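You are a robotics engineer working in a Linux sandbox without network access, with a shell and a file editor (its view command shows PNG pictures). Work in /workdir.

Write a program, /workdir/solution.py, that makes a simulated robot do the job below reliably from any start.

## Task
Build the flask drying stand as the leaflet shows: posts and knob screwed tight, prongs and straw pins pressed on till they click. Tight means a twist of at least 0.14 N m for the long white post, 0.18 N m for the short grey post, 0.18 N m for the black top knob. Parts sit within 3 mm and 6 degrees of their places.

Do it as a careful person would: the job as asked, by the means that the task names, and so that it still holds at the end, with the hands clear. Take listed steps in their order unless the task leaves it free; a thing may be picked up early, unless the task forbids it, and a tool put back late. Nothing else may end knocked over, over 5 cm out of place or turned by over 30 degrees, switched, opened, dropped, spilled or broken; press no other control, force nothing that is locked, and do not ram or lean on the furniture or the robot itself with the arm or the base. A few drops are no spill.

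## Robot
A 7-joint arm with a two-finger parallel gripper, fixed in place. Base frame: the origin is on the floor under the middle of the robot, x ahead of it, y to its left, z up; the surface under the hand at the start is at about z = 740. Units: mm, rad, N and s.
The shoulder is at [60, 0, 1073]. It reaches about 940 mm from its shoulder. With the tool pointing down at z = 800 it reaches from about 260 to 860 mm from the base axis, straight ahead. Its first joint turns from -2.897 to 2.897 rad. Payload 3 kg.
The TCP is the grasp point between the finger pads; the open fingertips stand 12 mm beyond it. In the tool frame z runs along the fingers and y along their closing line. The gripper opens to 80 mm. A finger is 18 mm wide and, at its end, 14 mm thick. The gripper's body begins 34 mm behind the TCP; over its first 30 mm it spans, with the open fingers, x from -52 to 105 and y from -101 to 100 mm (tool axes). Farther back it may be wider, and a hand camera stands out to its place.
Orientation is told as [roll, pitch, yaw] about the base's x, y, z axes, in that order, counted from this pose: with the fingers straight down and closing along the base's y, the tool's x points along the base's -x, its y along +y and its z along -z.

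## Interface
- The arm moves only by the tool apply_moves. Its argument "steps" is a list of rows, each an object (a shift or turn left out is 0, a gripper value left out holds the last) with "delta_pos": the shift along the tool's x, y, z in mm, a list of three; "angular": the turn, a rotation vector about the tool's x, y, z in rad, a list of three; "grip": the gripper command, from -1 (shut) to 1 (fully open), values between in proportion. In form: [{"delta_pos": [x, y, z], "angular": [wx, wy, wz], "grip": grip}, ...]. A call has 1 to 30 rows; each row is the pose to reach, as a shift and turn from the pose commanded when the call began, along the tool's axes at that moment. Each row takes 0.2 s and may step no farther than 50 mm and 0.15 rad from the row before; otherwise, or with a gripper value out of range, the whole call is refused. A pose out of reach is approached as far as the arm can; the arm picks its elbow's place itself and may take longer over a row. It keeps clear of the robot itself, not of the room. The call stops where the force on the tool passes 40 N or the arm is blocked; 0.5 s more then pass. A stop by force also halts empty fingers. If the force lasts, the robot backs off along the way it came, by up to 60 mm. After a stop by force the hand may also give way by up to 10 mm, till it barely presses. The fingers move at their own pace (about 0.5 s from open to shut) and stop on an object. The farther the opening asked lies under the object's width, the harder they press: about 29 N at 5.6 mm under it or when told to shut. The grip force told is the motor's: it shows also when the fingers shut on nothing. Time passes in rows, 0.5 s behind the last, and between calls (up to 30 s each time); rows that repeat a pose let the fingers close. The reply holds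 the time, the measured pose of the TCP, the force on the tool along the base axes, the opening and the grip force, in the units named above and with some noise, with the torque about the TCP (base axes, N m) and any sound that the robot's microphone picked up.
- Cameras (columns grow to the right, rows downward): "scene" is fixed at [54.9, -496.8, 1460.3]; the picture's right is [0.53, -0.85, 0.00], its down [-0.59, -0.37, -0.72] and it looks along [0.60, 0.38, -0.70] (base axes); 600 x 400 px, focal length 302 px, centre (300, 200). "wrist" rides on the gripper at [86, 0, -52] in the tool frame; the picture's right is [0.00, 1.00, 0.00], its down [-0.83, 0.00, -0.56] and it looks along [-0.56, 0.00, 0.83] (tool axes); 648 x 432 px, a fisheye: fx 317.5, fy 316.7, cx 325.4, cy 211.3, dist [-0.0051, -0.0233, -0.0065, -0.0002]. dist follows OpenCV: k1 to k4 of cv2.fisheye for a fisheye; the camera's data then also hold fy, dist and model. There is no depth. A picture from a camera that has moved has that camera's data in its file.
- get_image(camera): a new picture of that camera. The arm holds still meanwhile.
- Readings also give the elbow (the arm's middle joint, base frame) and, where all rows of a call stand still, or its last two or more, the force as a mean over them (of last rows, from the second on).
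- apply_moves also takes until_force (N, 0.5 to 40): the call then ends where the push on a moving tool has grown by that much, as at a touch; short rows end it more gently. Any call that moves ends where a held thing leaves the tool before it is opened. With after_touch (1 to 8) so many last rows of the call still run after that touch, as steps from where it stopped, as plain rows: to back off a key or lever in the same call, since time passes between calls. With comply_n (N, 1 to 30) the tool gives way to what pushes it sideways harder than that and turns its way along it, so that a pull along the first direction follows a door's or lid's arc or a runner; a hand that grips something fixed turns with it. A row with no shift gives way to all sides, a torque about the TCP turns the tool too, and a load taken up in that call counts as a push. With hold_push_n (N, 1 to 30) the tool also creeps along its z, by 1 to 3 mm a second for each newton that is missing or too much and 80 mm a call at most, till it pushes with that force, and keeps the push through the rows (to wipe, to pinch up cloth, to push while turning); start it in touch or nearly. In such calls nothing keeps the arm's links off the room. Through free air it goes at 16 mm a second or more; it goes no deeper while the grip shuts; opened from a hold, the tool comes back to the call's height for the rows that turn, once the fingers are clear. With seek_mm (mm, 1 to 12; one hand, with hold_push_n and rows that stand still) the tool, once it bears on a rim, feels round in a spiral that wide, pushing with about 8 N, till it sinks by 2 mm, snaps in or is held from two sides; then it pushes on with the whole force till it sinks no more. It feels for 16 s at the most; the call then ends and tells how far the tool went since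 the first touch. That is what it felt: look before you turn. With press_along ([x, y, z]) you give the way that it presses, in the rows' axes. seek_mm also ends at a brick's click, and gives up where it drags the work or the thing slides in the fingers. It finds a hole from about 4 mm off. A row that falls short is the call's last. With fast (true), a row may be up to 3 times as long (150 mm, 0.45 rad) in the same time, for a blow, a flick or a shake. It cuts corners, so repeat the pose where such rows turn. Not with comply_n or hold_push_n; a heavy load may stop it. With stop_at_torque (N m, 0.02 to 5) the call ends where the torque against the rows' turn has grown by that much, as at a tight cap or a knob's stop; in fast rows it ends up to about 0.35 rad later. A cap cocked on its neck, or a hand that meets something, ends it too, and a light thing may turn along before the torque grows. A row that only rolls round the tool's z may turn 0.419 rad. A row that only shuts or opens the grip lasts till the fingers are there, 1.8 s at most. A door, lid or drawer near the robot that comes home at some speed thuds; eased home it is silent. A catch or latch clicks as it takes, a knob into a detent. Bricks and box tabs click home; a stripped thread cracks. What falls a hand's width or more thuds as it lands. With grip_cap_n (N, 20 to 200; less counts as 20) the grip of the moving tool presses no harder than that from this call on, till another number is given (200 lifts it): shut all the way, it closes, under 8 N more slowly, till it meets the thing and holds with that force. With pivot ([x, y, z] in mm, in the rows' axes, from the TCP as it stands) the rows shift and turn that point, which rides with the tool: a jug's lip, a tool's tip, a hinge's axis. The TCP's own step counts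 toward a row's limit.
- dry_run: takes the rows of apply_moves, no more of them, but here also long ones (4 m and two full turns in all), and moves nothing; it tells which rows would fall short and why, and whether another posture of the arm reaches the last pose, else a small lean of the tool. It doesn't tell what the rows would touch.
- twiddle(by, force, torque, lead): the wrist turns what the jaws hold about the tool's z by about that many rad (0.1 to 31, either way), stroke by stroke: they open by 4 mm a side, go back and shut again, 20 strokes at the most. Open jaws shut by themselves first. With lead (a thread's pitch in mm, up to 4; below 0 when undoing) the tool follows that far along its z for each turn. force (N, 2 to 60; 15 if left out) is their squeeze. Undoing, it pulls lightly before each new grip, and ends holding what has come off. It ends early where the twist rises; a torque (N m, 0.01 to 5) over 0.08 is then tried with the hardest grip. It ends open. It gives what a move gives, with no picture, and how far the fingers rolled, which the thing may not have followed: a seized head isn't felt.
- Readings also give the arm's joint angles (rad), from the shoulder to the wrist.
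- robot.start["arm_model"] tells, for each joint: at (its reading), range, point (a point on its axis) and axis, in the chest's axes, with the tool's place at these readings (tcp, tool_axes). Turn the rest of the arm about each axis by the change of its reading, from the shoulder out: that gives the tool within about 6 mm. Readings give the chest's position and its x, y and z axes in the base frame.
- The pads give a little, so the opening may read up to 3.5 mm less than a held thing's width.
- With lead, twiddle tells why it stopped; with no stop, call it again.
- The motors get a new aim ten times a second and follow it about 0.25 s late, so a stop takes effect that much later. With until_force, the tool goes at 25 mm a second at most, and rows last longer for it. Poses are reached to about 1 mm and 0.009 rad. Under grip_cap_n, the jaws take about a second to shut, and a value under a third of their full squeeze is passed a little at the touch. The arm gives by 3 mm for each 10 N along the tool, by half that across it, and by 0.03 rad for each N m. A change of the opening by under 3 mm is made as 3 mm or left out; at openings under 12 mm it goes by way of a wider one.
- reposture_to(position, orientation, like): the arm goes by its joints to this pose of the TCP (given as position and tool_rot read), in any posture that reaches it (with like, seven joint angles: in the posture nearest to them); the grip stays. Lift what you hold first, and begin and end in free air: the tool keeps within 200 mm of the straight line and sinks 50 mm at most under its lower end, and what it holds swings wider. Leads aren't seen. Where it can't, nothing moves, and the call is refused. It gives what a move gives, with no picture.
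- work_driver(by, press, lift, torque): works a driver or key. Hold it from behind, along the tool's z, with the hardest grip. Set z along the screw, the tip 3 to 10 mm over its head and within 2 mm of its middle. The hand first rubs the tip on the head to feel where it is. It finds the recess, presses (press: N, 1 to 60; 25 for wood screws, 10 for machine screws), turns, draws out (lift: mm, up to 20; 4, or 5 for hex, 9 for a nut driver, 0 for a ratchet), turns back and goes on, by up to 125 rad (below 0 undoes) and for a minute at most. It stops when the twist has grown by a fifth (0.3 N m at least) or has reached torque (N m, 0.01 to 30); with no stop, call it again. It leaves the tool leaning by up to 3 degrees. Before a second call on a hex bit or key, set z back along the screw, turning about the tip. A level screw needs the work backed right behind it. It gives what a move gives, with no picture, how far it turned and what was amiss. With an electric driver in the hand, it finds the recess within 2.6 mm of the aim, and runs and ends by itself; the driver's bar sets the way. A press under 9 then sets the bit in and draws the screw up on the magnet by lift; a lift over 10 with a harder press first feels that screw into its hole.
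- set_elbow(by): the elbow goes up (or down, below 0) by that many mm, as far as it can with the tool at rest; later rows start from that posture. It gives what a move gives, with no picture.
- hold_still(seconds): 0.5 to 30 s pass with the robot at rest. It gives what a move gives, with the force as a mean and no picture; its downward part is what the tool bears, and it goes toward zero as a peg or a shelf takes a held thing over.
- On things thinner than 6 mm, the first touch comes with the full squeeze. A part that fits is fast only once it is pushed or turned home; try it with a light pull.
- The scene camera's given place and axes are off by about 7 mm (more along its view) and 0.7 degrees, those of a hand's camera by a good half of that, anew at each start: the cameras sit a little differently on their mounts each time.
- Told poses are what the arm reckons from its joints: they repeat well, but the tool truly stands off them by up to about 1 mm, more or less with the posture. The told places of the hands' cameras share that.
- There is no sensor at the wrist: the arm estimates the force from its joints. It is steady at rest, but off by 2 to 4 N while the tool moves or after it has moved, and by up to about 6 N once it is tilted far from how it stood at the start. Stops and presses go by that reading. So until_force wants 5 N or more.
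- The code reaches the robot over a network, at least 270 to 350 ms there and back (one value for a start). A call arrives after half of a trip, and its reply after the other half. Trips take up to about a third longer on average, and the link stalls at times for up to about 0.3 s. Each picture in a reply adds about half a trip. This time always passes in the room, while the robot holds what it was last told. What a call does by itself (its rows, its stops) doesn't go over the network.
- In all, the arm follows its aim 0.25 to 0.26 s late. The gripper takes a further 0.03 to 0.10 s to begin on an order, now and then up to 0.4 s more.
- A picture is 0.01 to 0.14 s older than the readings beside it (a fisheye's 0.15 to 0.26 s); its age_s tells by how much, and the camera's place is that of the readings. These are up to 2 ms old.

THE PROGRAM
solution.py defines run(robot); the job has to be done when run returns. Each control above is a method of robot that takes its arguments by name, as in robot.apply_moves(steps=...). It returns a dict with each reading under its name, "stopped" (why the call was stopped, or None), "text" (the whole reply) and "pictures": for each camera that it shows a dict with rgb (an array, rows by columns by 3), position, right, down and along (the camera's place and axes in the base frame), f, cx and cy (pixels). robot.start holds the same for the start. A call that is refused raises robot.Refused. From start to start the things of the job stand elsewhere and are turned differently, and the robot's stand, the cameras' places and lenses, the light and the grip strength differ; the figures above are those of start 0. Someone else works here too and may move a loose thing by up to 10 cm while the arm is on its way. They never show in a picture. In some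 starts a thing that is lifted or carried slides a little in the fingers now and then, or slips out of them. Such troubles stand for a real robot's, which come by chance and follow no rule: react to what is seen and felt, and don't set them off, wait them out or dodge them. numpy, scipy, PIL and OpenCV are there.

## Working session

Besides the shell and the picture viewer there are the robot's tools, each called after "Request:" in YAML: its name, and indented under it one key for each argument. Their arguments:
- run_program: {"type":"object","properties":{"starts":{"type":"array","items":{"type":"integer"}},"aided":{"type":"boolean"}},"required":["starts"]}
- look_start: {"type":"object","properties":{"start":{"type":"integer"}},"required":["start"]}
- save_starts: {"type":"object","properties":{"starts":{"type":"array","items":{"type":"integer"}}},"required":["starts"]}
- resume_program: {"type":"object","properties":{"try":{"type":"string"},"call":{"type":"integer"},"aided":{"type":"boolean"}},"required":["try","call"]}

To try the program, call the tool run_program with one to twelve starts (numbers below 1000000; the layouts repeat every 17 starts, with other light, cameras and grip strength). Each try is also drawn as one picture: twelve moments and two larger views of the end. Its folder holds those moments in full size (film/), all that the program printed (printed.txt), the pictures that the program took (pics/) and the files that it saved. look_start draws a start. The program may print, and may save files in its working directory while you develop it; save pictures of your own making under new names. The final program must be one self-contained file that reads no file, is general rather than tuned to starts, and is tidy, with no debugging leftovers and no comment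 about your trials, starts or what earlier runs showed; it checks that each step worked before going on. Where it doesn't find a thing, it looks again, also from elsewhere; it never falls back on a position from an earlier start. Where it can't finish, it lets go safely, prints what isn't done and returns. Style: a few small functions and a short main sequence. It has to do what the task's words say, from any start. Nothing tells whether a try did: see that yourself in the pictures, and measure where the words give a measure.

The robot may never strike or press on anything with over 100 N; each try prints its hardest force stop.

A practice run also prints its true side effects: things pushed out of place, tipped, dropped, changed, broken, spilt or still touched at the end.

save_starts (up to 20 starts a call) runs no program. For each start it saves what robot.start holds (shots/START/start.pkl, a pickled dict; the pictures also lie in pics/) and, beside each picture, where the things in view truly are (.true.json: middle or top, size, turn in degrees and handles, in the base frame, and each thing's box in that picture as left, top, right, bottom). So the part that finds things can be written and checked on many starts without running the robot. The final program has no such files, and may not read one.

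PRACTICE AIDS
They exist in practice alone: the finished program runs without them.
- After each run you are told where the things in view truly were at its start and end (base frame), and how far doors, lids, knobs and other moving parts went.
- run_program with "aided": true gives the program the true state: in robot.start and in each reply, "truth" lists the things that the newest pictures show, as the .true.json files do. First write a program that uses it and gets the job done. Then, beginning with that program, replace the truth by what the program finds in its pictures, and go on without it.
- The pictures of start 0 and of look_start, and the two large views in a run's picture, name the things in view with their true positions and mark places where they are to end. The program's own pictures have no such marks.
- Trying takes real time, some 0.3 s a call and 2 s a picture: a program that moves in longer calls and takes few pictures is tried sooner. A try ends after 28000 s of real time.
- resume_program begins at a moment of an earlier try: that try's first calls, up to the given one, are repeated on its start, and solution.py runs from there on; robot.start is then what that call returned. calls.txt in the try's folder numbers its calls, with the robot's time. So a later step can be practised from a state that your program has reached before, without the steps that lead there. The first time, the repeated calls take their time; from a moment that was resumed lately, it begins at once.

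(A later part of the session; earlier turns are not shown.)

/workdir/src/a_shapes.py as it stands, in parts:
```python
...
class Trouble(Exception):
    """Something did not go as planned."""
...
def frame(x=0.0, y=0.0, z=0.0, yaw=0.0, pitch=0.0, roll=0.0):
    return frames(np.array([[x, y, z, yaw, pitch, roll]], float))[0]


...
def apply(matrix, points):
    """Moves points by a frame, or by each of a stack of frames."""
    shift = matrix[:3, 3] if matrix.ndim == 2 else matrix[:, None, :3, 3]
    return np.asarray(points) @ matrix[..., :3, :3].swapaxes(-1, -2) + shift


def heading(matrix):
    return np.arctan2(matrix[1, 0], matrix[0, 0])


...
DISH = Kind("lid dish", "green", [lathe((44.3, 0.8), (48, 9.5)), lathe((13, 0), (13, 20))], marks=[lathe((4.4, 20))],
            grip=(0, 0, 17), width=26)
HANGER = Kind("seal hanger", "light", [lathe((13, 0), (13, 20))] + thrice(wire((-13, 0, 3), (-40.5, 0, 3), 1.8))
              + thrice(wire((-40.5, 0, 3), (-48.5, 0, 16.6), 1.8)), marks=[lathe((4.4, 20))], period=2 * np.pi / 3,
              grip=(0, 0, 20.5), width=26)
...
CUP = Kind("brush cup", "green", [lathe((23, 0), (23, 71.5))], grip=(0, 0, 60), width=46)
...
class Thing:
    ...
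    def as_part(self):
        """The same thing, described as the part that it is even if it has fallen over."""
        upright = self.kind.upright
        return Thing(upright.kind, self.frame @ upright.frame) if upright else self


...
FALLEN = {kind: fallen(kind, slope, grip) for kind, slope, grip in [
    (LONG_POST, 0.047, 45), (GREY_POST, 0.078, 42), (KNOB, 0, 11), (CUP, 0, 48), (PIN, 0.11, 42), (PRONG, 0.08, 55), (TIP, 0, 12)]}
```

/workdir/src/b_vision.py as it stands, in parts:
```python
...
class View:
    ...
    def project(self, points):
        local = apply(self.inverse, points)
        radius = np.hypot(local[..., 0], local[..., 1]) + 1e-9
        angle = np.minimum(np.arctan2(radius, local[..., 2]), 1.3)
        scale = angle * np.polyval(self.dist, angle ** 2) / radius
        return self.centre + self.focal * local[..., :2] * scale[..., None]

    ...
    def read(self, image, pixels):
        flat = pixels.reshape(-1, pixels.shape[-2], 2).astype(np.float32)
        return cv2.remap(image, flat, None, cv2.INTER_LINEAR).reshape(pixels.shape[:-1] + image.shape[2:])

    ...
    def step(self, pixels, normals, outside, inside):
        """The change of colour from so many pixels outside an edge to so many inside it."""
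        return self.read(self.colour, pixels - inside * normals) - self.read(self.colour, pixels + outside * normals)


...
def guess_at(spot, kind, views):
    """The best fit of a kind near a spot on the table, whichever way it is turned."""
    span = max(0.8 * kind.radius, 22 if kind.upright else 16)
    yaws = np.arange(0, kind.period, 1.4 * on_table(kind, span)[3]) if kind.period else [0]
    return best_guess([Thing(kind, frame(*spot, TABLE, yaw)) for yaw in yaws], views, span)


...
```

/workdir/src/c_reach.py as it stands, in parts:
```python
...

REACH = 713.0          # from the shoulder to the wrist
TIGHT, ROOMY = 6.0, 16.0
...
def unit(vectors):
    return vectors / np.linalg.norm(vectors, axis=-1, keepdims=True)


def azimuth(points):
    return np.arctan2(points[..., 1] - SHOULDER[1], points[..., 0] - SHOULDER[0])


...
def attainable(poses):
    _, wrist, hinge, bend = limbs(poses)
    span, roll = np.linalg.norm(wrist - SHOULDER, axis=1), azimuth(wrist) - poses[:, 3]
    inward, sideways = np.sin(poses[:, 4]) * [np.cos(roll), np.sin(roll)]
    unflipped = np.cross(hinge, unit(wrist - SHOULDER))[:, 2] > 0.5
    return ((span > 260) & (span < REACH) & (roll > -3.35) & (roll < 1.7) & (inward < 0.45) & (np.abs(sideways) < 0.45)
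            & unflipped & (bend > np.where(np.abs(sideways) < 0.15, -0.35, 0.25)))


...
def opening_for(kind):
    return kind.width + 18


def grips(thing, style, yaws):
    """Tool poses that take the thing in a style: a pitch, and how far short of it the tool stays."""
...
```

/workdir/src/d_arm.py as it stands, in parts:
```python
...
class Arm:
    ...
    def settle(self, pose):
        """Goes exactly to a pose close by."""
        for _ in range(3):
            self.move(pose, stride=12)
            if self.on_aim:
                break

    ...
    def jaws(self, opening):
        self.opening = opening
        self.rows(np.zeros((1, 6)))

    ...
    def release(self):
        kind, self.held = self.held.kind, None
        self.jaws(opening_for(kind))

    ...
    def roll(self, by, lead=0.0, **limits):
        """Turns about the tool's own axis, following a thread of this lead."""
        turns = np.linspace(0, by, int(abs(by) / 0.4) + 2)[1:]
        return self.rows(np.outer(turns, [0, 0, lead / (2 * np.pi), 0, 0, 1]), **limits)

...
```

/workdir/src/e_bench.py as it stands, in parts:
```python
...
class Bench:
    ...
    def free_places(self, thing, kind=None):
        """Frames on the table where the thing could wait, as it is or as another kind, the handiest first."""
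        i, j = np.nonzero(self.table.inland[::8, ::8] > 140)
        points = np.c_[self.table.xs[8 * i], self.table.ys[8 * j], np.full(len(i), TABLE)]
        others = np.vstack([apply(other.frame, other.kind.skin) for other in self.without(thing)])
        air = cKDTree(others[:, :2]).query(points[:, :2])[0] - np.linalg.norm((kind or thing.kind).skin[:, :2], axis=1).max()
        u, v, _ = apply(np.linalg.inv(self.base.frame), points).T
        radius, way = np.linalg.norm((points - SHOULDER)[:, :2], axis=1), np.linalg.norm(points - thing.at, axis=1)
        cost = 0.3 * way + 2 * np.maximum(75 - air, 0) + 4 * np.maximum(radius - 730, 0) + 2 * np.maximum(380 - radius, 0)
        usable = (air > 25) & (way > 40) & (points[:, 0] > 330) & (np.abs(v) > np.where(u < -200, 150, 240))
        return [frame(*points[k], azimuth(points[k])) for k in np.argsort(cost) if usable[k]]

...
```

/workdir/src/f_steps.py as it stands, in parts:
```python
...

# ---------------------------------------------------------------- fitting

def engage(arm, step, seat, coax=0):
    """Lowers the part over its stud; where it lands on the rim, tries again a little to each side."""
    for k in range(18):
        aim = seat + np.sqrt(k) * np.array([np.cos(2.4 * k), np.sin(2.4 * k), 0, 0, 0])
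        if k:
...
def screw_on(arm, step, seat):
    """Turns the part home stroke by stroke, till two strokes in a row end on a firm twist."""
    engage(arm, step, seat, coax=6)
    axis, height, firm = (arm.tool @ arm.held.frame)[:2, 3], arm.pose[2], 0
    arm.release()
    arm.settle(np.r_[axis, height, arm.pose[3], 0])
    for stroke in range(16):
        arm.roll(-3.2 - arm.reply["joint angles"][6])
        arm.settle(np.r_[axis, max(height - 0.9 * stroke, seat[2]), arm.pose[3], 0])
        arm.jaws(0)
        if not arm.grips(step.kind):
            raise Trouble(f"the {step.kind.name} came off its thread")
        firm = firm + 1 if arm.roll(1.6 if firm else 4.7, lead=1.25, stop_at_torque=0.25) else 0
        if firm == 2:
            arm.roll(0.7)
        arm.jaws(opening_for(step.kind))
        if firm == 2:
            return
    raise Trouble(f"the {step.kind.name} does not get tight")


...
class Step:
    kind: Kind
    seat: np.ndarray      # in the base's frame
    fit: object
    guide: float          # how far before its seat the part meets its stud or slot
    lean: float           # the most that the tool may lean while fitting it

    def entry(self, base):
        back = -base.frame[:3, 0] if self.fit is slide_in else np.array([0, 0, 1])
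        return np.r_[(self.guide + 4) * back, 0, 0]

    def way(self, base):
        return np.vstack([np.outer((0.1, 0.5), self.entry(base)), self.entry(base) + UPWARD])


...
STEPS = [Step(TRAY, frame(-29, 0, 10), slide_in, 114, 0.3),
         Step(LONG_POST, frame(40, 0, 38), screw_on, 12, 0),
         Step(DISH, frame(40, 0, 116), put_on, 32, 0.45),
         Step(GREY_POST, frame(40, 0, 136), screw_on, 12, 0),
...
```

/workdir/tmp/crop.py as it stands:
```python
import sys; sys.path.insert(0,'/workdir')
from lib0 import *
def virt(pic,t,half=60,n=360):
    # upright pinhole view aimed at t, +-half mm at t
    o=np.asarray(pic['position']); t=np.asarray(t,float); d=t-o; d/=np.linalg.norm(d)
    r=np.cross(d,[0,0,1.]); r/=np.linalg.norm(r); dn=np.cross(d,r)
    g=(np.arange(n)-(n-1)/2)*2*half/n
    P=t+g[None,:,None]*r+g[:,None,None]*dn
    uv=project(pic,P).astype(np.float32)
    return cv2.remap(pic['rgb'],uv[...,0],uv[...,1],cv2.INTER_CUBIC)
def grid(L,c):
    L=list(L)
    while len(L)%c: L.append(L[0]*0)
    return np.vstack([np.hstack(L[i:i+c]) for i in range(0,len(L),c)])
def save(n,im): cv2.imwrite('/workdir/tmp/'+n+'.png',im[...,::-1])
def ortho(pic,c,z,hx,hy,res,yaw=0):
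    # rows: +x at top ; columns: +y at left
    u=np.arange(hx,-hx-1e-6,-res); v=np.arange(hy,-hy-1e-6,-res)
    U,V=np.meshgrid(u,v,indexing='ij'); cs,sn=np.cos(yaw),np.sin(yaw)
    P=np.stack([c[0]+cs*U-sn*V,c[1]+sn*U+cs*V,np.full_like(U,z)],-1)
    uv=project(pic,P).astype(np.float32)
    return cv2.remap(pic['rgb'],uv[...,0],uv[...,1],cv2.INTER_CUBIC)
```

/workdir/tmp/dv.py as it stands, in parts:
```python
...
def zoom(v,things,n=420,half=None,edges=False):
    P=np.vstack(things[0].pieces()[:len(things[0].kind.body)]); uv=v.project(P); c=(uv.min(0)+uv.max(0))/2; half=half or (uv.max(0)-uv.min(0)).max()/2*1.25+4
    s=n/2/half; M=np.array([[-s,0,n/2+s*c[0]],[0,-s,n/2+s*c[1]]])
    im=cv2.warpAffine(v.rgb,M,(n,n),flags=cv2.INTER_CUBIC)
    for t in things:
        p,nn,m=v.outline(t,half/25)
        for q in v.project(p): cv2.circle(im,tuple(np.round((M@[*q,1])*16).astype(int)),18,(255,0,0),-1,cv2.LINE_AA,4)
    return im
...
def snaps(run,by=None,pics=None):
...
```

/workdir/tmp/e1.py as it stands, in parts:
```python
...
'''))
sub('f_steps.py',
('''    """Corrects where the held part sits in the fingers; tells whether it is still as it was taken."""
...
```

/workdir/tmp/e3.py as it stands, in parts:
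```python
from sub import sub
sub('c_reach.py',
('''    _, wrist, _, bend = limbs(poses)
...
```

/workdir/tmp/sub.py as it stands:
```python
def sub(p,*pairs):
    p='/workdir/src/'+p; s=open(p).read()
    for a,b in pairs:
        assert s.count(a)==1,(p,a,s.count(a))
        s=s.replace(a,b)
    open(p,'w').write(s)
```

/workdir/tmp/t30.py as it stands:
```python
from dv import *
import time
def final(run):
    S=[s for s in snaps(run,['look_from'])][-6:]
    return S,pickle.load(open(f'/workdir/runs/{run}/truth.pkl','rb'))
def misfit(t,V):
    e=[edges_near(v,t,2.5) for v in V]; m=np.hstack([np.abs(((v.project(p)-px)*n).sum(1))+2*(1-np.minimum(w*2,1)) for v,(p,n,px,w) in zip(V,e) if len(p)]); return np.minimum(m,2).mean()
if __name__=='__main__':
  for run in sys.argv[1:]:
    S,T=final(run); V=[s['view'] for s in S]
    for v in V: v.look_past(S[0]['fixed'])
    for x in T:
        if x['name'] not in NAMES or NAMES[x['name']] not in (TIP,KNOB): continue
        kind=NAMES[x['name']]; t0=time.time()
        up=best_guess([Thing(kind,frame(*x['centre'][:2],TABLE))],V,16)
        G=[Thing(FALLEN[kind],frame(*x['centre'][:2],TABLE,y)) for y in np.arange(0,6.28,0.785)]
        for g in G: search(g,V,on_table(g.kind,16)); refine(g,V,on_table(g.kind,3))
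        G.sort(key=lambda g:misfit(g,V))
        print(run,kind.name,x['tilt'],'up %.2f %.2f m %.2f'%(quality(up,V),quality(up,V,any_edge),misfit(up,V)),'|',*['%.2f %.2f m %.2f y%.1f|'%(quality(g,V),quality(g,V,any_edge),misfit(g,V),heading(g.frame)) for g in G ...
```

Request:
resume_program:
  try: "025_start19"
  call: 560

```text
start 19: the program ran to its end; ended at 1460 s after 159 calls; force stops 0; side effects: none; picture: runs/026_start19/film.png
truly, at the start (base frame, mm): white drip tray middle [512.0, 319.0, 750.0], turned -81.0 degrees; green prong tip middle [499.0, 217.0, 752.0], turned -31.0 degrees; green prong tip middle [476.0, 514.0, 752.0], turned -85.0 degrees; green prong tip middle [738.0, -110.0, 752.0], turned 140.0 degrees; green prong tip middle [851.0, -205.0, 752.0], turned 14.0 degrees; brush cup middle [686.0, 497.0, 776.0], turned -89.0 degrees; green lid dish middle [510.0, -225.0, 750.0], turned -92.0 degrees; seal hanger middle [634.0, -302.0, 750.0], turned 114.0 degrees; flask prong middle [860.0, -26.0, 809.0], turned -15.0 degrees; flask prong middle [804.0, 308.0, 809.0], turned 61.0 degrees; flask prong middle [528.0, 147.0, 809.0], turned -61.0 degrees; flask prong middle [897.0, -277.0, 809.0], turned 29.0 degrees; straw pin middle [658.0, 273.0, 790.0], turned -103.0 degrees; straw pin middle [713.0, 308.0, 790.0], turned -63.0 degrees; long white post middle [600.0, -150.0, 795.0], turned 146.0 degrees; short grey post middle [829.0, -391.0, 782.0], turned -36.0 degrees
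truly, at the end (base frame, mm): white drip tray middle [684.0, 79.0, 758.0], turned -90.0 degrees; green prong tip middle [771.0, 192.0, 918.0], turned -1.0 degrees; green prong tip middle [681.0, 192.0, 918.0], turned -119.0 degrees; green prong tip middle [770.0, -32.0, 918.0], turned -173.0 degrees; green prong tip middle [681.0, -32.0, 918.0], turned -165.0 degrees; brush cup middle [676.0, 80.0, 814.0], turned -129.0 degrees; green lid dish middle [766.0, 80.0, 866.0], turned -59.0 degrees; seal hanger middle [771.0, 90.0, 938.0], turned 152.0 degrees; flask prong middle [770.0, -32.0, 848.0], turned 154.0 degrees; flask prong middle [771.0, 192.0, 848.0], turned -18.0 degrees; flask prong middle [681.0, 192.0, 848.0], turned -90.0 degrees; flask prong middle [680.0, -32.0, 848.0], turned 84.0 degrees; straw pin middle [668.0, 24.0, 828.0], turned -79.0 degrees; straw pin middle [668.0, 136.0, 828.0], turned -125.0 degrees; long white post middle [766.0, 80.0, 833.0], turned 168.0 degrees; short grey post middle [766.0, 80.0, 918.0], turned -159.0 degrees
26.] model [ 288.  -45. 1302.] [306. -48. 910.] [0.64] F [ 1.6  1.  -0.3]
480 -1.5 ok [-0.7   0.68 -0.21  2.09  1.13  1.34  0.33] elbow [ 248. -181. 1269.] model [ 208. -221. 1263.] [ 309. -370.  914.] [1.14] F [0.8 1.  1.1]
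480 -1.0 ok [-0.67  0.81 -0.2   1.81  0.75  1.56  0.28] elbow [ 272. -190. 1233.] model [ 235. -225. 1232.] [ 387. -422.  928.] [1.49] F [2.7 0.1 2.8]
480 -0.5 ok [-0.58  0.92 -0.2   1.56  0.43  1.74  0.13] elbow [ 303. -177. 1199.] model [ 274. -210. 1202.] [ 485. -418.  943.] [1.74] F [ 4.4 -0.2  3.9]
480 0 ok [-0.43  0.97 -0.21  1.47  0.12  1.8  -0.1 ] elbow [ 331. -144. 1184.] model [ 312. -173. 1187.] [ 571. -350.  951.] [1.83] F [ 2.9 -0.4  1.6]
480 0.5 ok [-0.28  0.92 -0.21  1.59 -0.19  1.66 -0.32] elbow [ 344.  -99. 1201.] model [ 333. -125. 1202.] [ 602. -248.  944.] [1.73] F [ 6.2 -0.7  2.4]
480 1.0 ok [-0.17  0.81 -0.2   1.83 -0.52  1.42 -0.43] elbow [ 337.  -63. 1234.] model [ 334.  -82. 1231.] [ 572. -153.  927.] [1.5] F [ 4.3 -0.4  1.6]
480 1.57 ok [-0.13  0.65 -0.16  2.14 -1.03  1.13 -0.41] elbow [ 313.  -47. 1275.] model [ 318.  -57. 1265.] [484. -94. 911.] [1.09] F [ 3.2  0.4 -0.1]
480 2.1 ok [-0.26  0.54 -0.06  2.37 -1.68  1.   -0.27] elbow [ 283.  -65. 1302.] model [ 300.  -73. 1282.] [384. -99. 900.] [0.66] F [ 2.4  0.8 -1.5]
580 -1.5 ok [-0.8   0.84 -0.08  1.73  1.07  1.36  0.53] elbow [ 258. -213. 1221.] model [ 238. -234. 1216.] [ 387. -429.  909.] [1.26] F [1.4 1.1 2.6]
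580 -1.0 ok [-0.77  1.04 -0.08  1.34  0.72  1.69  0.48] elbow [ 281. -223. 1162.] model [ 263. -240. 1161.] [ 466. -479.  925.] [1.67] F [3.3 0.4 3. ]
580 -0.5 ok [-0.7   1.3  -0.08  0.83  0.42  2.05  0.32] elbow [ 306. -215. 1079.] model [ 298. -224. 1079.] [ 566. -476.  942.] [2.04] F [ 4.3 -0.4  3. ]
580 0 ok [-0.55  1.34 -0.13  0.74  0.1   2.14 -0.04] elbow [ 334. -178. 1065.] model [ 329. -185. 1065.] [ 639. -397.  951.] [2.15] F [ 4.5 -0.5  2.2]
580 0.5 ok [-0.38  1.3  -0.18  0.83 -0.22  2.01 -0.41] elbow [ 358. -134. 1078.] model [ 355. -141. 1079.] [ 687. -299.  942.] [2.05] F [5.2 0.5 1.9]
580 1.0 ok [-0.26  1.04 -0.16  1.35 -0.55  1.61 -0.56] elbow [ 361.  -92. 1162.] model [ 358. -103. 1159.] [ 655. -205.  924.] [1.68] F [ 5.7  0.2 -0.1]
580 1.57 ok [-0.21  0.82 -0.14  1.8  -1.    1.21 -0.58] elbow [ 339.  -71. 1228.] model [ 339.  -81. 1222.] [ 562. -145.  905.] [1.19] F [3.6 0.  0.8]
580 2.1 ok [-0.27  0.68 -0.12  2.07 -1.61  0.93 -0.45] elbow [ 310.  -80. 1267.] model [ 315.  -96. 1253.] [ 462. -151.  892.] [0.7] F [ 1.8  0.6 -0.4]
```

```bash
cd /workdir && head -9 runs/026_start19/printed.txt; cat tmp/t34.py; cat tmp/t10.py
```

```text
380 -1.5 ok [-0.34  0.64 -0.61  2.36  1.26  1.47  0.12] elbow [ 274. -125. 1285.] model [ 176. -210. 1295.] [ 233. -314.  920.] [1.04] F [0.8 0.8 1.5]
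380 -1.0 ok [-0.56  0.65 -0.32  2.16  0.78  1.46  0.12] elbow [ 262. -157. 1276.] model [ 205. -209. 1278.] [ 310. -362.  932.] [1.34] F [2.5 0.2 3. ]
380 -0.5 ok [-0.47  0.72 -0.29  2.    0.45  1.55  0.02] elbow [ 288. -143. 1258.] model [ 245. -191. 1263.] [ 406. -358.  945.] [1.54] F [ 3.8 -0.3  3. ]
380 0 ok [-0.34  0.75 -0.26  1.94  0.14  1.56 -0.13] elbow [ 311. -111. 1250.] model [ 284. -154. 1255.] [ 489. -295.  951.] [1.61] F [ 6.1 -0.9  1.5]
380 0.5 ok [-0.18  0.71 -0.26  2.02 -0.16  1.45 -0.27] elbow [ 319.  -69. 1260.] model [ 305. -104. 1262.] [ 519. -194.  946.] [1.54] F [ 5.7 -0.7  1.6]
380 1.0 ok [-0.07  0.63 -0.23  2.19 -0.52  1.28 -0.31] elbow [ 309.  -37. 1281.] model [ 308.  -59. 1277.] [ 490. -102.  931.] [1.35] F [ 4.9  0.5 -0.4]
380 1.57 ok [-0.08  0.52 -0.14  2.43 -1.05  1.1  -0.24] elbow [ 285.  -29. 1308.] model [ 297.  -30. 1296.] [401. -43. 918.] [0.99] F [3.9 0.5 0.3]
380 2.1 ok [-0.17  0.43 -0.06  2.62 -1.68  1.03 -0.1 ] elbow [ 262.  -40. 1326.] model [ 288.  -45. 1302.] [306. -48. 910.] [0.64] F [ 1.6  1.  -0.3]
480 -1.5 ok [-0.7   0.68 -0.21  2.09  1.13  1.34  0.33] elbow [ 248. -181. 1269.] model [ 208. -221. 1263.] [ 309. -370.  914.] [1.14] F [0.8 1.  1.1]
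from t30 import *
S,T=final('024_start9'); V=[s['view'] for s in S]
for v in V: v.look_past(S[0]['fixed'])
b=Bench(); b.base,b.leaflet=S[0]['fixed']; b.table=TableMap(V,10); b.loose=S[0]['loose'][:0]
for k,x,y,yaw in [(TIP,603,-328,-0.6),(LONG_POST,450,-426,3.1),(PRONG,629,372,-0.6),(KNOB,571,-494,-0.7),(CUP,725,211,0.4),(GREY_POST,420,-100,1.5),(PIN,800,-350,-2)]:
    b.loose.append(Thing(FALLEN[k],frame(x,y,TABLE,yaw)))
for t in b.loose:
    t0=time.time(); room=Room(b.without(t)); m=plan_stand_up(t,room,b.free_places(t,t.kind.upright.kind),room)
    print(t.kind.name,m and (m.pick,m.place,m.gap),round(time.time()-t0,1))
    if not m: m=plan_move(t,room,b.free_places(t),room,2*np.pi,UPWARD,STYLES); print('   relay',m and (m.pick,m.place,m.gap))
import dv
from dv import *
import time
K={k.name:k for k in PARTS+(BASE,LEAFLET)}
class A: held=None; pose=OVERVIEW[1]
def load(arm,k): 
    l=hand_skin(opening_for(k))
    return np.vstack([l,apply(arm.held.frame,k.skin)]) if arm.held else l
def pick_up(arm,bench,m):
    r=Room(bench.without()).route(arm.pose,raised(m.pick,120),load(arm,m.thing.kind))
    arm.held=Thing(m.thing.kind,np.linalg.inv(tool_frame(m.pick))@m.thing.frame); bench.loose.remove(m.thing); arm.pose=raised(m.pick,15); arm.m=m
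    print('   %-16s'%m.thing.kind.name,m.thing.at[:2].round(),m.style,'yaw %4.0f ->%4.0f'%(np.degrees(m.pick[3]),np.degrees(m.place[3])),'gap %.0f'%m.gap,end=' ')
def set_aside(arm,bench,place):
    r=Room(bench.without()).route(arm.pose,raised(place,25),load(arm,arm.held.kind))
    f=tool_frame(place)@arm.held.frame; bench.loose.append(Thing(arm.held.kind,f)); arm.held=None; arm.pose=raised(place,30); print('PARK',f[:2,3].round(),'h %.0f'%r[0][2],'t %.0f'%(time.time()-t0))
dv.pick_up=pick_up; dv.set_aside=set_aside
for s in eval(sys.argv[1]):
    W=[Thing(K[n],f) for n,f in pickle.load(open(f'w{s}.pkl','rb'))]; b=Bench(); b.base,b.leaflet=W[:2]; b.loose=W[2:]
    b.table=TableMap.__new__(TableMap); b.table.inland=np.load(f'in{s}.npy'); arm=A(); t0=time.time(); print('START',s,b.base.at)
    try:
        clear_the_way(arm,b)
        for st in STEPS:
            yaw=fetch(arm,b,st); p=raised(seated(arm,b,st,yaw)+st.entry(b.base),25)
            r=Room(b.without()).route(arm.pose,p,load(arm,st.kind)); print('h %.0f'%r[0][2],'t %.0f'%(time.time()-t0)); arm.held=None; arm.pose=raised(arm.m.place,45); b.done.append(st)
    except Trouble as e: print('TROUBLE',e)
```

```bash
cd /workdir && cat tmp/before; W=200 tmp/before 025_start28 "! engage" 125 | grep -v "pic$" | head -48; W=200 tmp/before 025_start28 "! engage" 8; tmp/lg 025_start28 "! engage" 200 | grep -A3 "< line_up\|pick_up\|see_held True" | grep -v apply | head -30
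```

```text
#!/bin/bash
# before run_start pattern count [occurrence]
f=/workdir/runs/$1/log.txt; n=$(grep -n -- "$2" $f | sed -n "${4:-1}p" | cut -d: -f1); sed -n "$((n-$3)),$((n+1))p" $f | sed -E 's/ +/ /g; s/array//g; s/stopped in row ([0-9]+): the force on the tool changed.*as the tool got/TOUCH\1/; s/stopped in row ([0-9]+): the torque grew.*measured one/TORQUE\1/' | cut -c1-${W:-190}
[ 395 p 70 t 762.3] apply 4 [634.3 286.7 839.2] [-0. -0. 0.47] F [-2. 1. 2.] Tz 0.01 w 21.8 j [ 0.11 -0.11 0.69 0.07] 
[ 396 p 70 t 763.6] apply 2 [634.3 286.7 827.3] [-0. -0. 0.47] F [-2. 1. 1.] Tz -0.11 w 21.8 j [ 0.11 -0.11 0.67 0.07] 
[ 397 p 70 t 765.0] apply 1 [634.3 286.7 827.3] [0. 0. 0.47] F [-2. 0. 2.] Tz -0.02 w 2.9 j [ 0.12 -0.1 0.68 0.06] 
[ 398 p 70 t 766.7] apply 3 [634.6 286.6 842.4] [0. 0. 0.47] F [-2. -1. -2.] Tz -0.13 w 2.9 j [ 0.12 -0.1 0.7 0.06] 
[ 398 p 70 t 766.7] < fetch -0.811891695700516 [ 0.05 -0.25 84.62]
[ 398 p 70 t 766.7] > line_up 
[ 399 p 70 t 770.8] apply 16 [668. 36.3 906.9] [ 0. 0. -0.81] F [-3. -1. 0.] Tz -0.16 w 2.9 j [-0.16 0.09 0.76 0.81] 
[ 400 p 71 t 770.8] > see_held 
[ 400 p 71 t 770.8] < see_held True [ 0.08 -0.48 84.64]
[ 401 p 71 t 772.9] apply 3 [667.7 37.6 881.2] [ 0. 0. -0.81] F [ 1. -1. -0.] Tz -0.04 w 2.9 j [-0.15 0.1 0.71 0.8 ] 
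[ 402 p 72 t 772.9] > see_held 
[ 402 p 72 t 772.9] < see_held True [-0.2 -0.41 84.46]
[ 403 p 72 t 774.8] apply 2 [667.8 37.6 882.9] [ 0. 0. -0.81] F [ 2. -2. -1.] Tz -0.05 w 2.9 j [-0.15 0.1 0.72 0.8 ] 
[ 403 p 72 t 774.8] < line_up [667.05 37.98 862.46 -0.81 0. ] [-0.2 -0.41 84.46]
[ 403 p 72 t 774.8] < base [725.04 -18.05 740. ] 0.0048
[ 403 p 72 t 774.8] > engage 
[ 404 p 72 t 778.4] apply 13 {'until_force': 10} [668.3 37.5 870.4] [ 0. 0. -0.81] F [-0. -1. 1.] Tz 0.13 w 2.9 j [-0.15 0.1 0.69 0.8 ] TOUCH13 
[ 405 p 72 t 780.2] apply 5 {'until_force': 10} [668.1 37.4 869.8] [ 0.01 -0. -0.81] F [-1. -1. 11.] Tz 0.0 w 2.9 j [-0.15 0.11 0.69 0.8 ] 
[ 406 p 72 t 781.9] apply 4 {'hold_push_n': 16} [668.1 37.3 865.4] [ 0.01 -0. -0.81] F [-2. -2. 13.] Tz 0.01 w 2.9 j [-0.15 0.11 0.68 0.8 ] heard: snap
[ 407 p 72 t 782.9] apply 1 [667.4 37. 865.5] [ 0. -0. -0.81] F [ 1. -2. -1.] Tz -0.04 w 2.9 j [-0.15 0.1 0.68 0.8 ] 
[ 408 p 72 t 784.2] apply 1 [667.4 37.5 866.4] [ 0. 0.01 -0.81] F [-1. -2. 1.] Tz 0.05 w 21.8 j [-0.15 0.11 0.69 0.79] 
[ 409 p 72 t 785.8] apply 4 [665.8 38. 922.6] [ 0. 0.01 -0.81] F [-2. 1. -1.] Tz -0.2 w 21.8 j [-0.16 0.09 0.8 0.81] 
[ 410 p 73 t 785.8] > carry_out (9, 'flask prong')
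[ 410 p 73 t 785.8] > fetch 
[ 410 p 73 t 785.8] > pick_up ('flask prong', ([ 841.03, -352.65, 740. ]), (0.45, 0), ([ 841.03, -352.65, 858. , 2.02, 0.45]), ([ 770.57, -129.84, 896. , -0.88, 0.45]), 25)
[ 411 p 73 t 788.0] apply 1 [665.8 37.9 922.3] [ 0. 0.01 -0.81] F [-2. 1. -1.] Tz -0.19 w 30.0 j [-0.16 0.09 0.8 0.81] 
[ 412 p 73 t 793.4] apply 22 [ 817.7 -299.1 980.1] [0. 0.39 1.64] F [-1. 1. 0.] Tz 0.04 w 30.0 j [-0.02 -0.37 1.19 -1.82] 
[ 413 p 73 t 795.4] apply 6 [ 841.6 -352.6 980.4] [0. 0.45 2.02] F [-2. 0. -1.] Tz 0.05 w 30.0 j [ 0.04 -0.39 1.01 -2.23] 
[ 414 p 74 t 795.4] < target [ 840.33 -350.79 740. ] 0.0
[ 415 p 74 t 797.9] apply 5 [ 840.8 -350.4 904.9] [0. 0.45 2.02] F [-2. -2. 2.] Tz 0.12 w 30.0 j [ 0.02 -0.42 0.88 -2.18] 
[ 416 p 75 t 797.9] < target [ 840.05 -350.93 740. ] 0.0
[ 417 p 75 t 800.1] apply 4 [ 840.5 -350.5 872. ] [0. 0.45 2.02] F [-0. 0. 2.] Tz -0.03 w 30.0 j [ 0.01 -0.42 0.84 -2.16] 
[ 418 p 75 t 801.4] apply 2 [ 840.7 -350.3 860.2] [0. 0.45 2.02] F [-2. 0. 1.] Tz 0.0 w 30.0 j [ 0.01 -0.42 0.83 -2.16] 
[ 419 p 75 t 802.6] apply 1 [ 840.6 -350.4 860. ] [0. 0.45 2.02] F [-2. -0. 1.] Tz -0.01 w 11.2 j [ 0.01 -0.42 0.83 -2.16] 
[ 420 p 75 t 804.1] apply 3 [ 840.6 -350.4 874.6] [0. 0.45 2.02] F [-2. -1. -0.] Tz -0.01 w 11.2 j [ 0.01 -0.42 0.85 -2.16] 
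[ 420 p 75 t 804.1] < fetch -0.8788577551979289 [-51.03 -0. 105.65]
[ 420 p 75 t 804.1] > line_up 
[ 421 p 75 t 809.5] apply 22 [ 740.2 -157.2 940.9] [ 0. 0.45 -0.37] F [ 0. -1. -1.] Tz -0.11 w 11.2 j [-0.12 0.15 1.83 0.1 ] 
[ 422 p 75 t 811.8] apply 7 [ 767.1 -128.9 941.1] [ 0. 0.45 -0.88] F [-1. -0. -2.] Tz -0.13 w 11.2 j [-0.1 0.34 1.74 0.59] 
[ 423 p 76 t 811.8] > see_held 
[ 423 p 76 t 811.8] < see_held True [-49.27 -1.04 107.24]
[ 424 p 76 t 814.0] apply 3 [ 769.3 -129.4 916.7] [ 0. 0.45 -0.88] F [-1. -1. 1.] Tz -0.2 w 11.2 j [-0.1 0.34 1.7 0.58] 
[ 425 p 77 t 814.0] > see_held 
[ 425 p 77 t 814.0] < see_held True [-49.58 -1.4 106.96]
[ 426 p 77 t 815.9] apply 2 [ 769.3 -130.9 916.7] [ 0. 0.45 -0.88] F [-0. -0. 1.] Tz -0.2 w 11.2 j [-0.1 0.34 1.71 0.58] 
[ 426 p 77 t 815.9] < line_up [ 773.37 -131.42 895.87 -0.88 0.45] [-49.58 -1.4 106.96]
[ 426 p 77 t 815.9] < base [725.27 -18.96 740. ] 0.0061
[ 426 p 77 t 815.9] > engage 
[ 489 p 77 t 921.7] apply 2 [ 768.5 -133.6 914.6] [-0. 0.45 -0.88] F [ 2. 0. -1.] Tz 0.04 w 11.2 j [-0.07 0.32 1.7 0.58] 
[ 490 p 77 t 923.0] apply 2 [ 770.1 -126.6 914.5] [-0. 0.45 -0.88] F [ 1. 2. -2.] Tz 0.09 w 11.2 j [-0.07 0.32 1.7 0.59] 
[ 491 p 77 t 925.1] apply 12 {'until_force': 10} [ 771.1 -126.1 911.4] [-0. 0.45 -0.88] F [ 1. 2. -1.] Tz 0.13 w 11.2 j [-0.07 0.32 1.7 0.59] TOUCH6 
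[ 492 p 77 t 927.0] apply 10 {'until_force': 10} [ 771. -126.3 911.4] [-0. 0.45 -0.88] F [ 1. 1. -1.] Tz 0.14 w 11.2 j [-0.07 0.32 1.7 0.59] TOUCH5 
[ 493 p 77 t 928.3] apply 2 [ 770.8 -126.5 914.5] [-0. 0.45 -0.88] F [ 1. 2. -3.] Tz 0.05 w 11.2 j [-0.07 0.32 1.71 0.59] 
[ 494 p 77 t 929.6] apply 2 [ 769.4 -131.6 914.5] [ 0. 0.45 -0.88] F [ 2. 1. -2.] Tz 0.04 w 11.2 j [-0.07 0.31 1.7 0.58] 
[ 495 p 77 t 931.6] apply 11 {'until_force': 10} [ 769.3 -132. 911.4] [-0. 0.45 -0.88] F [1. 0. 0.] Tz 0.03 w 11.2 j [-0.07 0.31 1.7 0.58] TOUCH6 
[ 496 p 77 t 933.5] apply 9 {'until_force': 10} [ 769.5 -132.3 911.4] [-0. 0.45 -0.88] F [-1. -0. -1.] Tz 0.02 w 11.2 j [-0.07 0.31 1.69 0.58] TOUCH5 
[ 496 p 77 t 933.5] ! engage the flask prong does not go on
[ 496 p 77 t 933.5] ! carry_out the flask prong does not go on
[ 517 p 84 t 971.8] > pick_up ('flask prong', ([ 705.14, -262.02, 740. ]), (0, 0), ([ 705.14, -262.02, 858. , -0.39, 0. ]), ([ 770.58, -129.92, 896. , 1.22, 0. ]), 16)
[ 520 p 85 t1008.8] pic
--
[ 528 p 87 t1022.5] < see_held True [ 0.24 1.02 118.54]
[ 530 p 88 t1024.5] pic
[ 530 p 88 t1024.5] > see_held 
[ 530 p 88 t1024.5] < see_held True [ 0.15 1.06 118.5 ]
[ 531 p 88 t1026.5] < line_up [ 771.56 -131.26 896.5 1.22 -0. ] [ 0.15 1.06 118.5 ]
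[ 531 p 88 t1026.5] < base [724.96 -18.97 740. ] 0.006
[ 531 p 88 t1026.5] > engage 
--
[ 539 p 89 t1038.6] > pick_up ('flask prong', ([849.95, 363.3 , 740. ]), (0.45, 0), ([849.95, 363.3 , 858. , 3.22, 0.45]), ([769.29, 93.3 , 896. , 1. , 0.45]), 25)
[ 542 p 90 t1046.0] pic
--
[ 551 p 92 t1061.2] < see_held True [-50.02 0.56 107.04]
[ 553 p 93 t1063.4] pic
[ 553 p 93 t1063.4] > see_held 
[ 553 p 93 t1063.4] < see_held True [-49.98 0.4 107.08]
[ 554 p 93 t1065.4] < line_up [771.04 95.8 896.15 1. 0.45] [-49.98 0.4 107.08]
[ 554 p 93 t1065.4] < base [725.52 -17.82 740. ] 0.007
[ 554 p 93 t1065.4] > engage 
--
[ 563 p 94 t1079.0] > pick_up ('flask prong', ([ 487.12, -304.18, 740. ]), (0, 0), ([ 487.12, -304.18, 858. , -0.62, 0. ]), ([ 681.31, -130.13, 896. , 0.32, 0. ]), 25)
[ 566 p 95 t1085.7] pic
--
[ 574 p 97 t1098.0] < see_held True [ -1.65 0.62 117.72]
[ 576 p 98 t1100.1] pic
[ 576 p 98 t1100.1] > see_held 
[ 576 p 98 t1100.1] < see_held True [ -1.35 0.56 117.88]
[ 577 p 98 t1102.1] < line_up [ 680.6 -131.85 895.88 0.32 0.01] [ -1.35 0.56 117.88]
```

```bash
cd /workdir && W=110 tmp/before 025_start28 "! engage" 72 | grep "until_force" | awk 'NR%2==0' | cut -c1-110; tmp/lg 025_start28 "! engage" 8 | cut -c1-150; cat > tmp/t38.py <<'E'
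from dv import *
ims=[]
for s in snaps('025_start28',pics=[74,75,76,77]):
    v=s['view']; t=[s['loose'][s['target']]] if s['target'] is not None else [Thing(s['held'].kind,s['tool']@s['held'].frame)]
    ims.append(zoom(v,t,400,half=45))
save('a',np.hstack(ims))
E
cd tmp; python t38.py
```

```text
[ 428 p 77 t 820.6] apply 10 {'until_force': 10} [ 770.4 -131.8 911.6] [ 0. 0.45 -0.88] F [-1. 0. -1.] Tz -0.1
[ 432 p 77 t 827.4] apply 10 {'until_force': 10} [ 770.5 -130.7 911.6] [ 0. 0.45 -0.88] F [ 0. 1. -1.] Tz 0.05
[ 436 p 77 t 833.9] apply 10 {'until_force': 10} [ 770.3 -132.6 911.8] [ 0. 0.45 -0.86] F [-2. -1. 0.] Tz -0.0
[ 440 p 77 t 840.7] apply 10 {'until_force': 10} [ 771.9 -129.7 911.6] [ 0. 0.45 -0.88] F [-1. 0. 0.] Tz -0.13
[ 444 p 77 t 847.1] apply 10 {'until_force': 10} [ 769.6 -130.9 912. ] [ 0. 0.45 -0.9 ] F [-1. -0. 1.] Tz -0.2
[ 448 p 77 t 853.7] apply 10 {'until_force': 10} [ 769.5 -130.6 911.9] [ 0. 0.45 -0.88] F [-2. -1. 1.] Tz -0.0
[ 452 p 77 t 860.5] apply 10 {'until_force': 10} [ 770.7 -128.9 911.9] [-0. 0.45 -0.86] F [-2. 1. 0.] Tz -0.11
[ 456 p 77 t 867.2] apply 10 {'until_force': 10} [ 769.6 -132.2 911.7] [ 0. 0.44 -0.9 ] F [-1. -0. 0.] Tz 0.03
[ 460 p 77 t 873.7] apply 10 {'until_force': 10} [ 771.2 -128.3 911.9] [ 0. 0.46 -0.86] F [-2. 2. 0.] Tz -0.02
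[ 464 p 77 t 880.3] apply 10 {'until_force': 10} [ 768.6 -129.1 911.9] [ 0. 0.46 -0.86] F [ 0. 0. -1.] Tz -0.1
[ 468 p 77 t 887.0] apply 10 {'until_force': 10} [ 771.5 -133.1 911.3] [ 0. 0.46 -0.87] F [-0. 0. 0.] Tz 0.02 
[ 472 p 77 t 893.4] apply 10 {'until_force': 10} [ 771.3 -127.4 911.5] [ 0.01 0.46 -0.87] F [ 0. -0. 0.] Tz -0
[ 476 p 77 t 900.3] apply 9 {'until_force': 10} [ 768.7 -132.8 911.3] [-0. 0.45 -0.87] F [-1. 1. 0.] Tz -0.29 
[ 480 p 77 t 907.0] apply 10 {'until_force': 10} [ 770.6 -130. 911.5] [-0. 0.46 -0.86] F [-0. -0. 0.] Tz -0.24
[ 484 p 77 t 913.7] apply 9 {'until_force': 10} [ 769.3 -129.1 911.2] [-0. 0.45 -0.88] F [-1. 0. -0.] Tz -0.1 
[ 488 p 77 t 920.5] apply 10 {'until_force': 10} [ 770.1 -134.9 911.3] [-0. 0.45 -0.88] F [1. 1. 0.] Tz -0.02 
[ 492 p 77 t 927.0] apply 10 {'until_force': 10} [ 771. -126.3 911.4] [-0. 0.45 -0.88] F [ 1. 1. -1.] Tz 0.14 
[ 496 p 77 t 933.5] apply 9 {'until_force': 10} [ 769.5 -132.3 911.4] [-0. 0.45 -0.88] F [-1. -0. -1.] Tz 0.02
[ 496 p 77 t 933.5] ! engage the flask prong does not go on
[ 496 p 77 t 933.5] ! carry_out the flask prong does not go on
[ 496 p 77 t 933.5] > recover 
[ 497 p 77 t 935.2] apply 4 [ 764.4 -131.2 966.8] [ 0. 0.45 -0.88] F [ 0. 2. -1.] Tz -0.11 w 11.2 j [-0.07 0.31 1.77 0.6 ] 
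[ 497 p 77 t 935.2] > set_aside 
[ 498 p 77 t 939.2] apply 14 [ 723.1 -259.1 890.9] [-0.01 0.45 0.15] F [-2. 2. -0.] Tz 0.05 w 11.1 j [-0.11 -0.11 1.67 -0.47] 
[ 499 p 78 t 939.2] pic
[ 499 p 78 t 939.2] > see_held 
[ 499 p 78 t 939.2] < see_held False [-50.25 -1.49 106.36]
```

View /workdir/tmp/a.png

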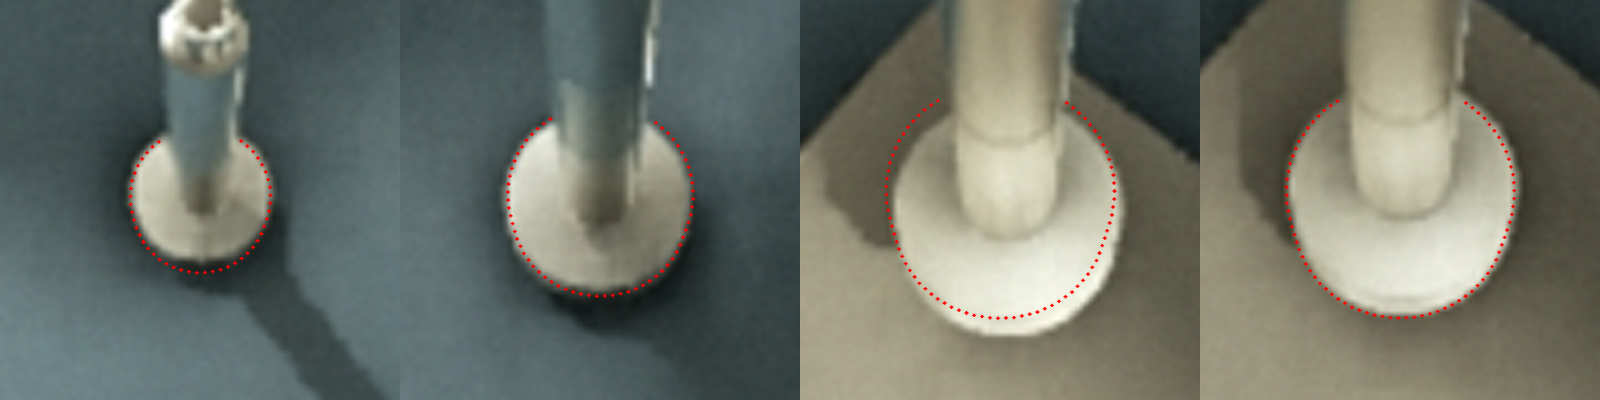

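```bash
cd /workdir && cat > tmp/p1.py <<'E'
from sub import sub
sub('c_reach.py',
('REACH = 713.0          # from the shoulder to the wrist','REACH = 716.0          # from the shoulder to the wrist'),
('''    return ((span > 260) & (span < REACH) & (roll > -3.35) & (roll < 1.7) & (inward < 0.45) & (np.abs(sideways) < 0.45)
            & unflipped & (bend > np.where(np.abs(sideways) < 0.15, -0.35, 0.25)))''',
'''    return ((span > 260) & (span < REACH - 9) & (roll > -3.35) & (roll < 1.7) & (inward > -0.83) & (np.abs(sideways) < 0.5)
            & unflipped & (bend < 2) & (bend > np.where(np.abs(sideways) < 0.15, -0.35, 0.25)))'''))
sub('e_bench.py',
('return [frame(*points[k], azimuth(points[k])) for k','return [frame(*points[k], azimuth(points[k]) + 2.2) for k'))
sub('f_steps.py',
('''    """Turns the part home stroke by stroke, till two strokes in a row end on a firm twist."""
    engage(arm, step, seat, coax=6)
    axis, height, firm = (arm.tool @ arm.held.frame)[:2, 3], arm.pose[2], 0
    arm.release()
    arm.settle(np.r_[axis, height, arm.pose[3], 0])
    for stroke in range(16):
        arm.roll(-3.2 - arm.reply["joint angles"][6])
        arm.settle(np.r_[axis, max(height - 0.9 * stroke, seat[2]), arm.pose[3], 0])
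        arm.jaws(0)
        if not arm.grips(step.kind):
            raise Trouble(f"the {step.kind.name} came off its thread")
        firm = firm + 1 if arm.roll(1.6 if firm else 4.7, lead=1.25, stop_at_torque=0.25) else 0
        if firm == 2:
            arm.roll(0.7)
        arm.jaws(opening_for(step.kind))
        if firm == 2:
            return
''','''    """Turns the part home stroke by stroke, till the thread is used up and stroke after stroke ends on a firm twist."""
    engage(arm, step, seat, coax=6)
    axis, height, turns, firm = (arm.tool @ arm.held.frame)[:2, 3], arm.pose[2], 0, 0
    arm.release()
    arm.settle(np.r_[axis, height, arm.pose[3], 0])
    for _ in range(24):
        arm.roll(-3.2 - arm.reply["joint angles"][6])
        arm.settle(np.r_[axis, max(height - LEAD * turns, seat[2]), arm.pose[3], 0])
        arm.jaws(0)
        if not arm.grips(step.kind):
            raise Trouble(f"the {step.kind.name} came off its thread")
        before = arm.pose[3]
        firm = firm + 1 if arm.roll(1.6 if firm else 4.7, lead=LEAD, stop_at_torque=0.25) else 0
        turns += (before - arm.pose[3]) / (2 * np.pi)
        tight = firm >= (2 if turns > step.turns + 0.2 else 6)
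        if tight:
            arm.roll(0.7)
        arm.jaws(opening_for(step.kind))
        if tight:
            return
'''),
('''# ---------------------------------------------------------------- fitting

''','''# ---------------------------------------------------------------- fitting

LEAD = 1.25            # of the threads


'''),
('''    lean: float           # the most that the tool may lean while fitting it
''','''    lean: float           # the most that the tool may lean while fitting it
    turns: float = 0      # of its thread
'''),
('screw_on, 12, 0),\n         Step(DISH','screw_on, 12, 0, turns=3),\n         Step(DISH'),
('screw_on, 12, 0),\n         Step(HANGER','screw_on, 12, 0, turns=3),\n         Step(HANGER'),
('screw_on, 12, 0),\n         Step(CUP','screw_on, 12, 0, turns=6),\n         Step(CUP'))
E
cd tmp && python p1.py && cat t30.py && python t34.py; cat > t39.py <<'E'
from dv import *
for run,pics,th in [('025_start20',range(61,67),(884,286.2,2.86)),('025_start20',range(82,88),(504.1,435.9,-2.36)),('025_start20',range(91,97),(453.4,438.4,0.82)),('024_start9',None,(725,211,0.4))]:
    S=list(snaps(run,pics=pics))[-6:]; V=[s['view'] for s in S]
    t=Thing(FALLEN[CUP],frame(th[0],th[1],740,th[2]))
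    if pics is None: t=guess_at(th[:2],FALLEN[CUP],V)
    p=t.as_part(); print(run,t.at,heading(t.frame))
    for v in V:
        P=apply(p.frame,[(0,0,0),(0,0,36),(0,0,71.5)]); px=v.project(P)[None]; cam=np.linalg.inv(v.inverse)[:3,3]
        print('  free',v.read(v.free,px)[0],'bright',v.read(v.colour,px)[0][:,2],'facing top %.2f'%(unit(cam-P[1])@p.frame[:3,2]))
E
python t39.py
```

```text
from dv import *
import time
def final(run):
    S=[s for s in snaps(run,['look_from'])][-6:]
    return S,pickle.load(open(f'/workdir/runs/{run}/truth.pkl','rb'))
def misfit(t,V):
    e=[edges_near(v,t,2.5) for v in V]; m=np.hstack([np.abs(((v.project(p)-px)*n).sum(1))+2*(1-np.minimum(w*2,1)) for v,(p,n,px,w) in zip(V,e) if len(p)]); return np.minimum(m,2).mean()
if __name__=='__main__':
  for run in sys.argv[1:]:
    S,T=final(run); V=[s['view'] for s in S]
    for v in V: v.look_past(S[0]['fixed'])
    for x in T:
        if x['name'] not in NAMES or NAMES[x['name']] not in (TIP,KNOB): continue
        kind=NAMES[x['name']]; t0=time.time()
        up=best_guess([Thing(kind,frame(*x['centre'][:2],TABLE))],V,16)
        G=[Thing(FALLEN[kind],frame(*x['centre'][:2],TABLE,y)) for y in np.arange(0,6.28,0.785)]
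        for g in G: search(g,V,on_table(g.kind,16)); refine(g,V,on_table(g.kind,3))
        G.sort(key=lambda g:misfit(g,V))
        print(run,kind.name,x['tilt'],'up %.2f %.2f m %.2f'%(quality(up,V),quality(up,V,any_edge),misfit(up,V)),'|',*['%.2f %.2f m %.2f y%.1f|'%(quality(g,V),quality(g,V,any_edge),misfit(g,V),heading(g.frame)) for g in G[:4]],round(time.time()-t0))
prong tip None 0.1
   relay (array([ 604.52, -329.04,  754.  ,    2.54,    0.  ]), array([ 623.93, -378.16,  754.  ,   -1.53,    0.  ]), np.float64(10.462657386574202))
long white post None 0.0
   relay (array([ 470.56, -426.86,  754.  ,   -0.04,    0.  ]), array([ 402.73, -447.89,  754.  ,   -1.83,    0.  ]), np.float64(25.0))
flask prong (array([592.06, 397.27, 756.85,  -0.6 ,  -0.5 ]), array([533.04, 291.29, 794.59,  -0.14,   1.15]), np.float64(25.0)) 0.0
top knob None 0.0
   relay (array([ 572.07, -494.9 ,  756.  ,   -0.7 ,    0.  ]), array([ 528.33, -546.64,  756.  ,    1.34,    0.  ]), np.float64(25.0))
brush cup (array([713.72, 206.23, 765.85,   0.4 ,  -0.5 ]), array([626.66, 194.99, 788.  ,  -0.36,   1.07]), np.float64(25.0)) 0.1
short grey post (array([ 418.39, -122.67,  756.85,    1.5 ,   -0.5 ]), array([461.08,  52.67, 781.6 ,   0.13,   1.15]), np.float64(25.0)) 0.1
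straw pin None 0.0
   relay None
025_start20 [884.  286.2 740. ] 2.86
  free [0 0 0] bright [4.64 5.03 5.19] facing top -0.74
  free [0 0 0] bright [5.07 5.16 5.06] facing top -0.51
  free [0 0 0] bright [5.02 4.93 4.81] facing top -0.30
  free [1 1 1] bright [5.19 4.99 4.95] facing top -0.16
  free [1 1 1] bright [5.07 5.12 5.05] facing top -0.36
  free [1 1 1] bright [4.99 4.77 4.71] facing top -0.63
025_start20 [504.1 435.9 740. ] -2.36
  free [1 1 1] bright [4.98 5.38 5.32] facing top -0.30
  free [1 1 1] bright [4.82 5.19 5.14] facing top -0.58
  free [0 0 0] bright [0. 0. 0.] facing top -0.68
  free [0 0 0] bright [0. 0. 0.] facing top -0.58
  free [0 0 0] bright [3.26 5.11 5.03] facing top -0.42
  free [0 0 0] bright [0. 0. 0.] facing top -0.07
025_start20 [453.4 438.4 740. ] 0.82
  free [1 1 1] bright [5.32 5.41 5.23] facing top 0.23
  free [1 1 1] bright [5.16 5.21 4.1 ] facing top 0.54
  free [0 0 0] bright [0. 0. 0.] facing top 0.66
  free [0 0 0] bright [0. 0. 0.] facing top 0.56
  free [0 0 0] bright [2.51 2.49 0.  ] facing top 0.38
  free [0 0 0] bright [0. 0. 0.] facing top 0.00
024_start9 [708.68 207.27 740.  ] 1.9570933896153495
  free [0 0 0] bright [0. 0. 0.] facing top 0.67
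  free [0 0 0] bright [0.   4.   3.78] facing top 0.64
  free [0 0 0] bright [0. 0. 0.] facing top 0.47
  free [0 0 0] bright [5.1  4.2  5.18] facing top 0.49
  free [0 0 0] bright [0. 0. 0.] facing top 0.78
  free [0 0 0] bright [0. 0. 0.] facing top 0.75
```

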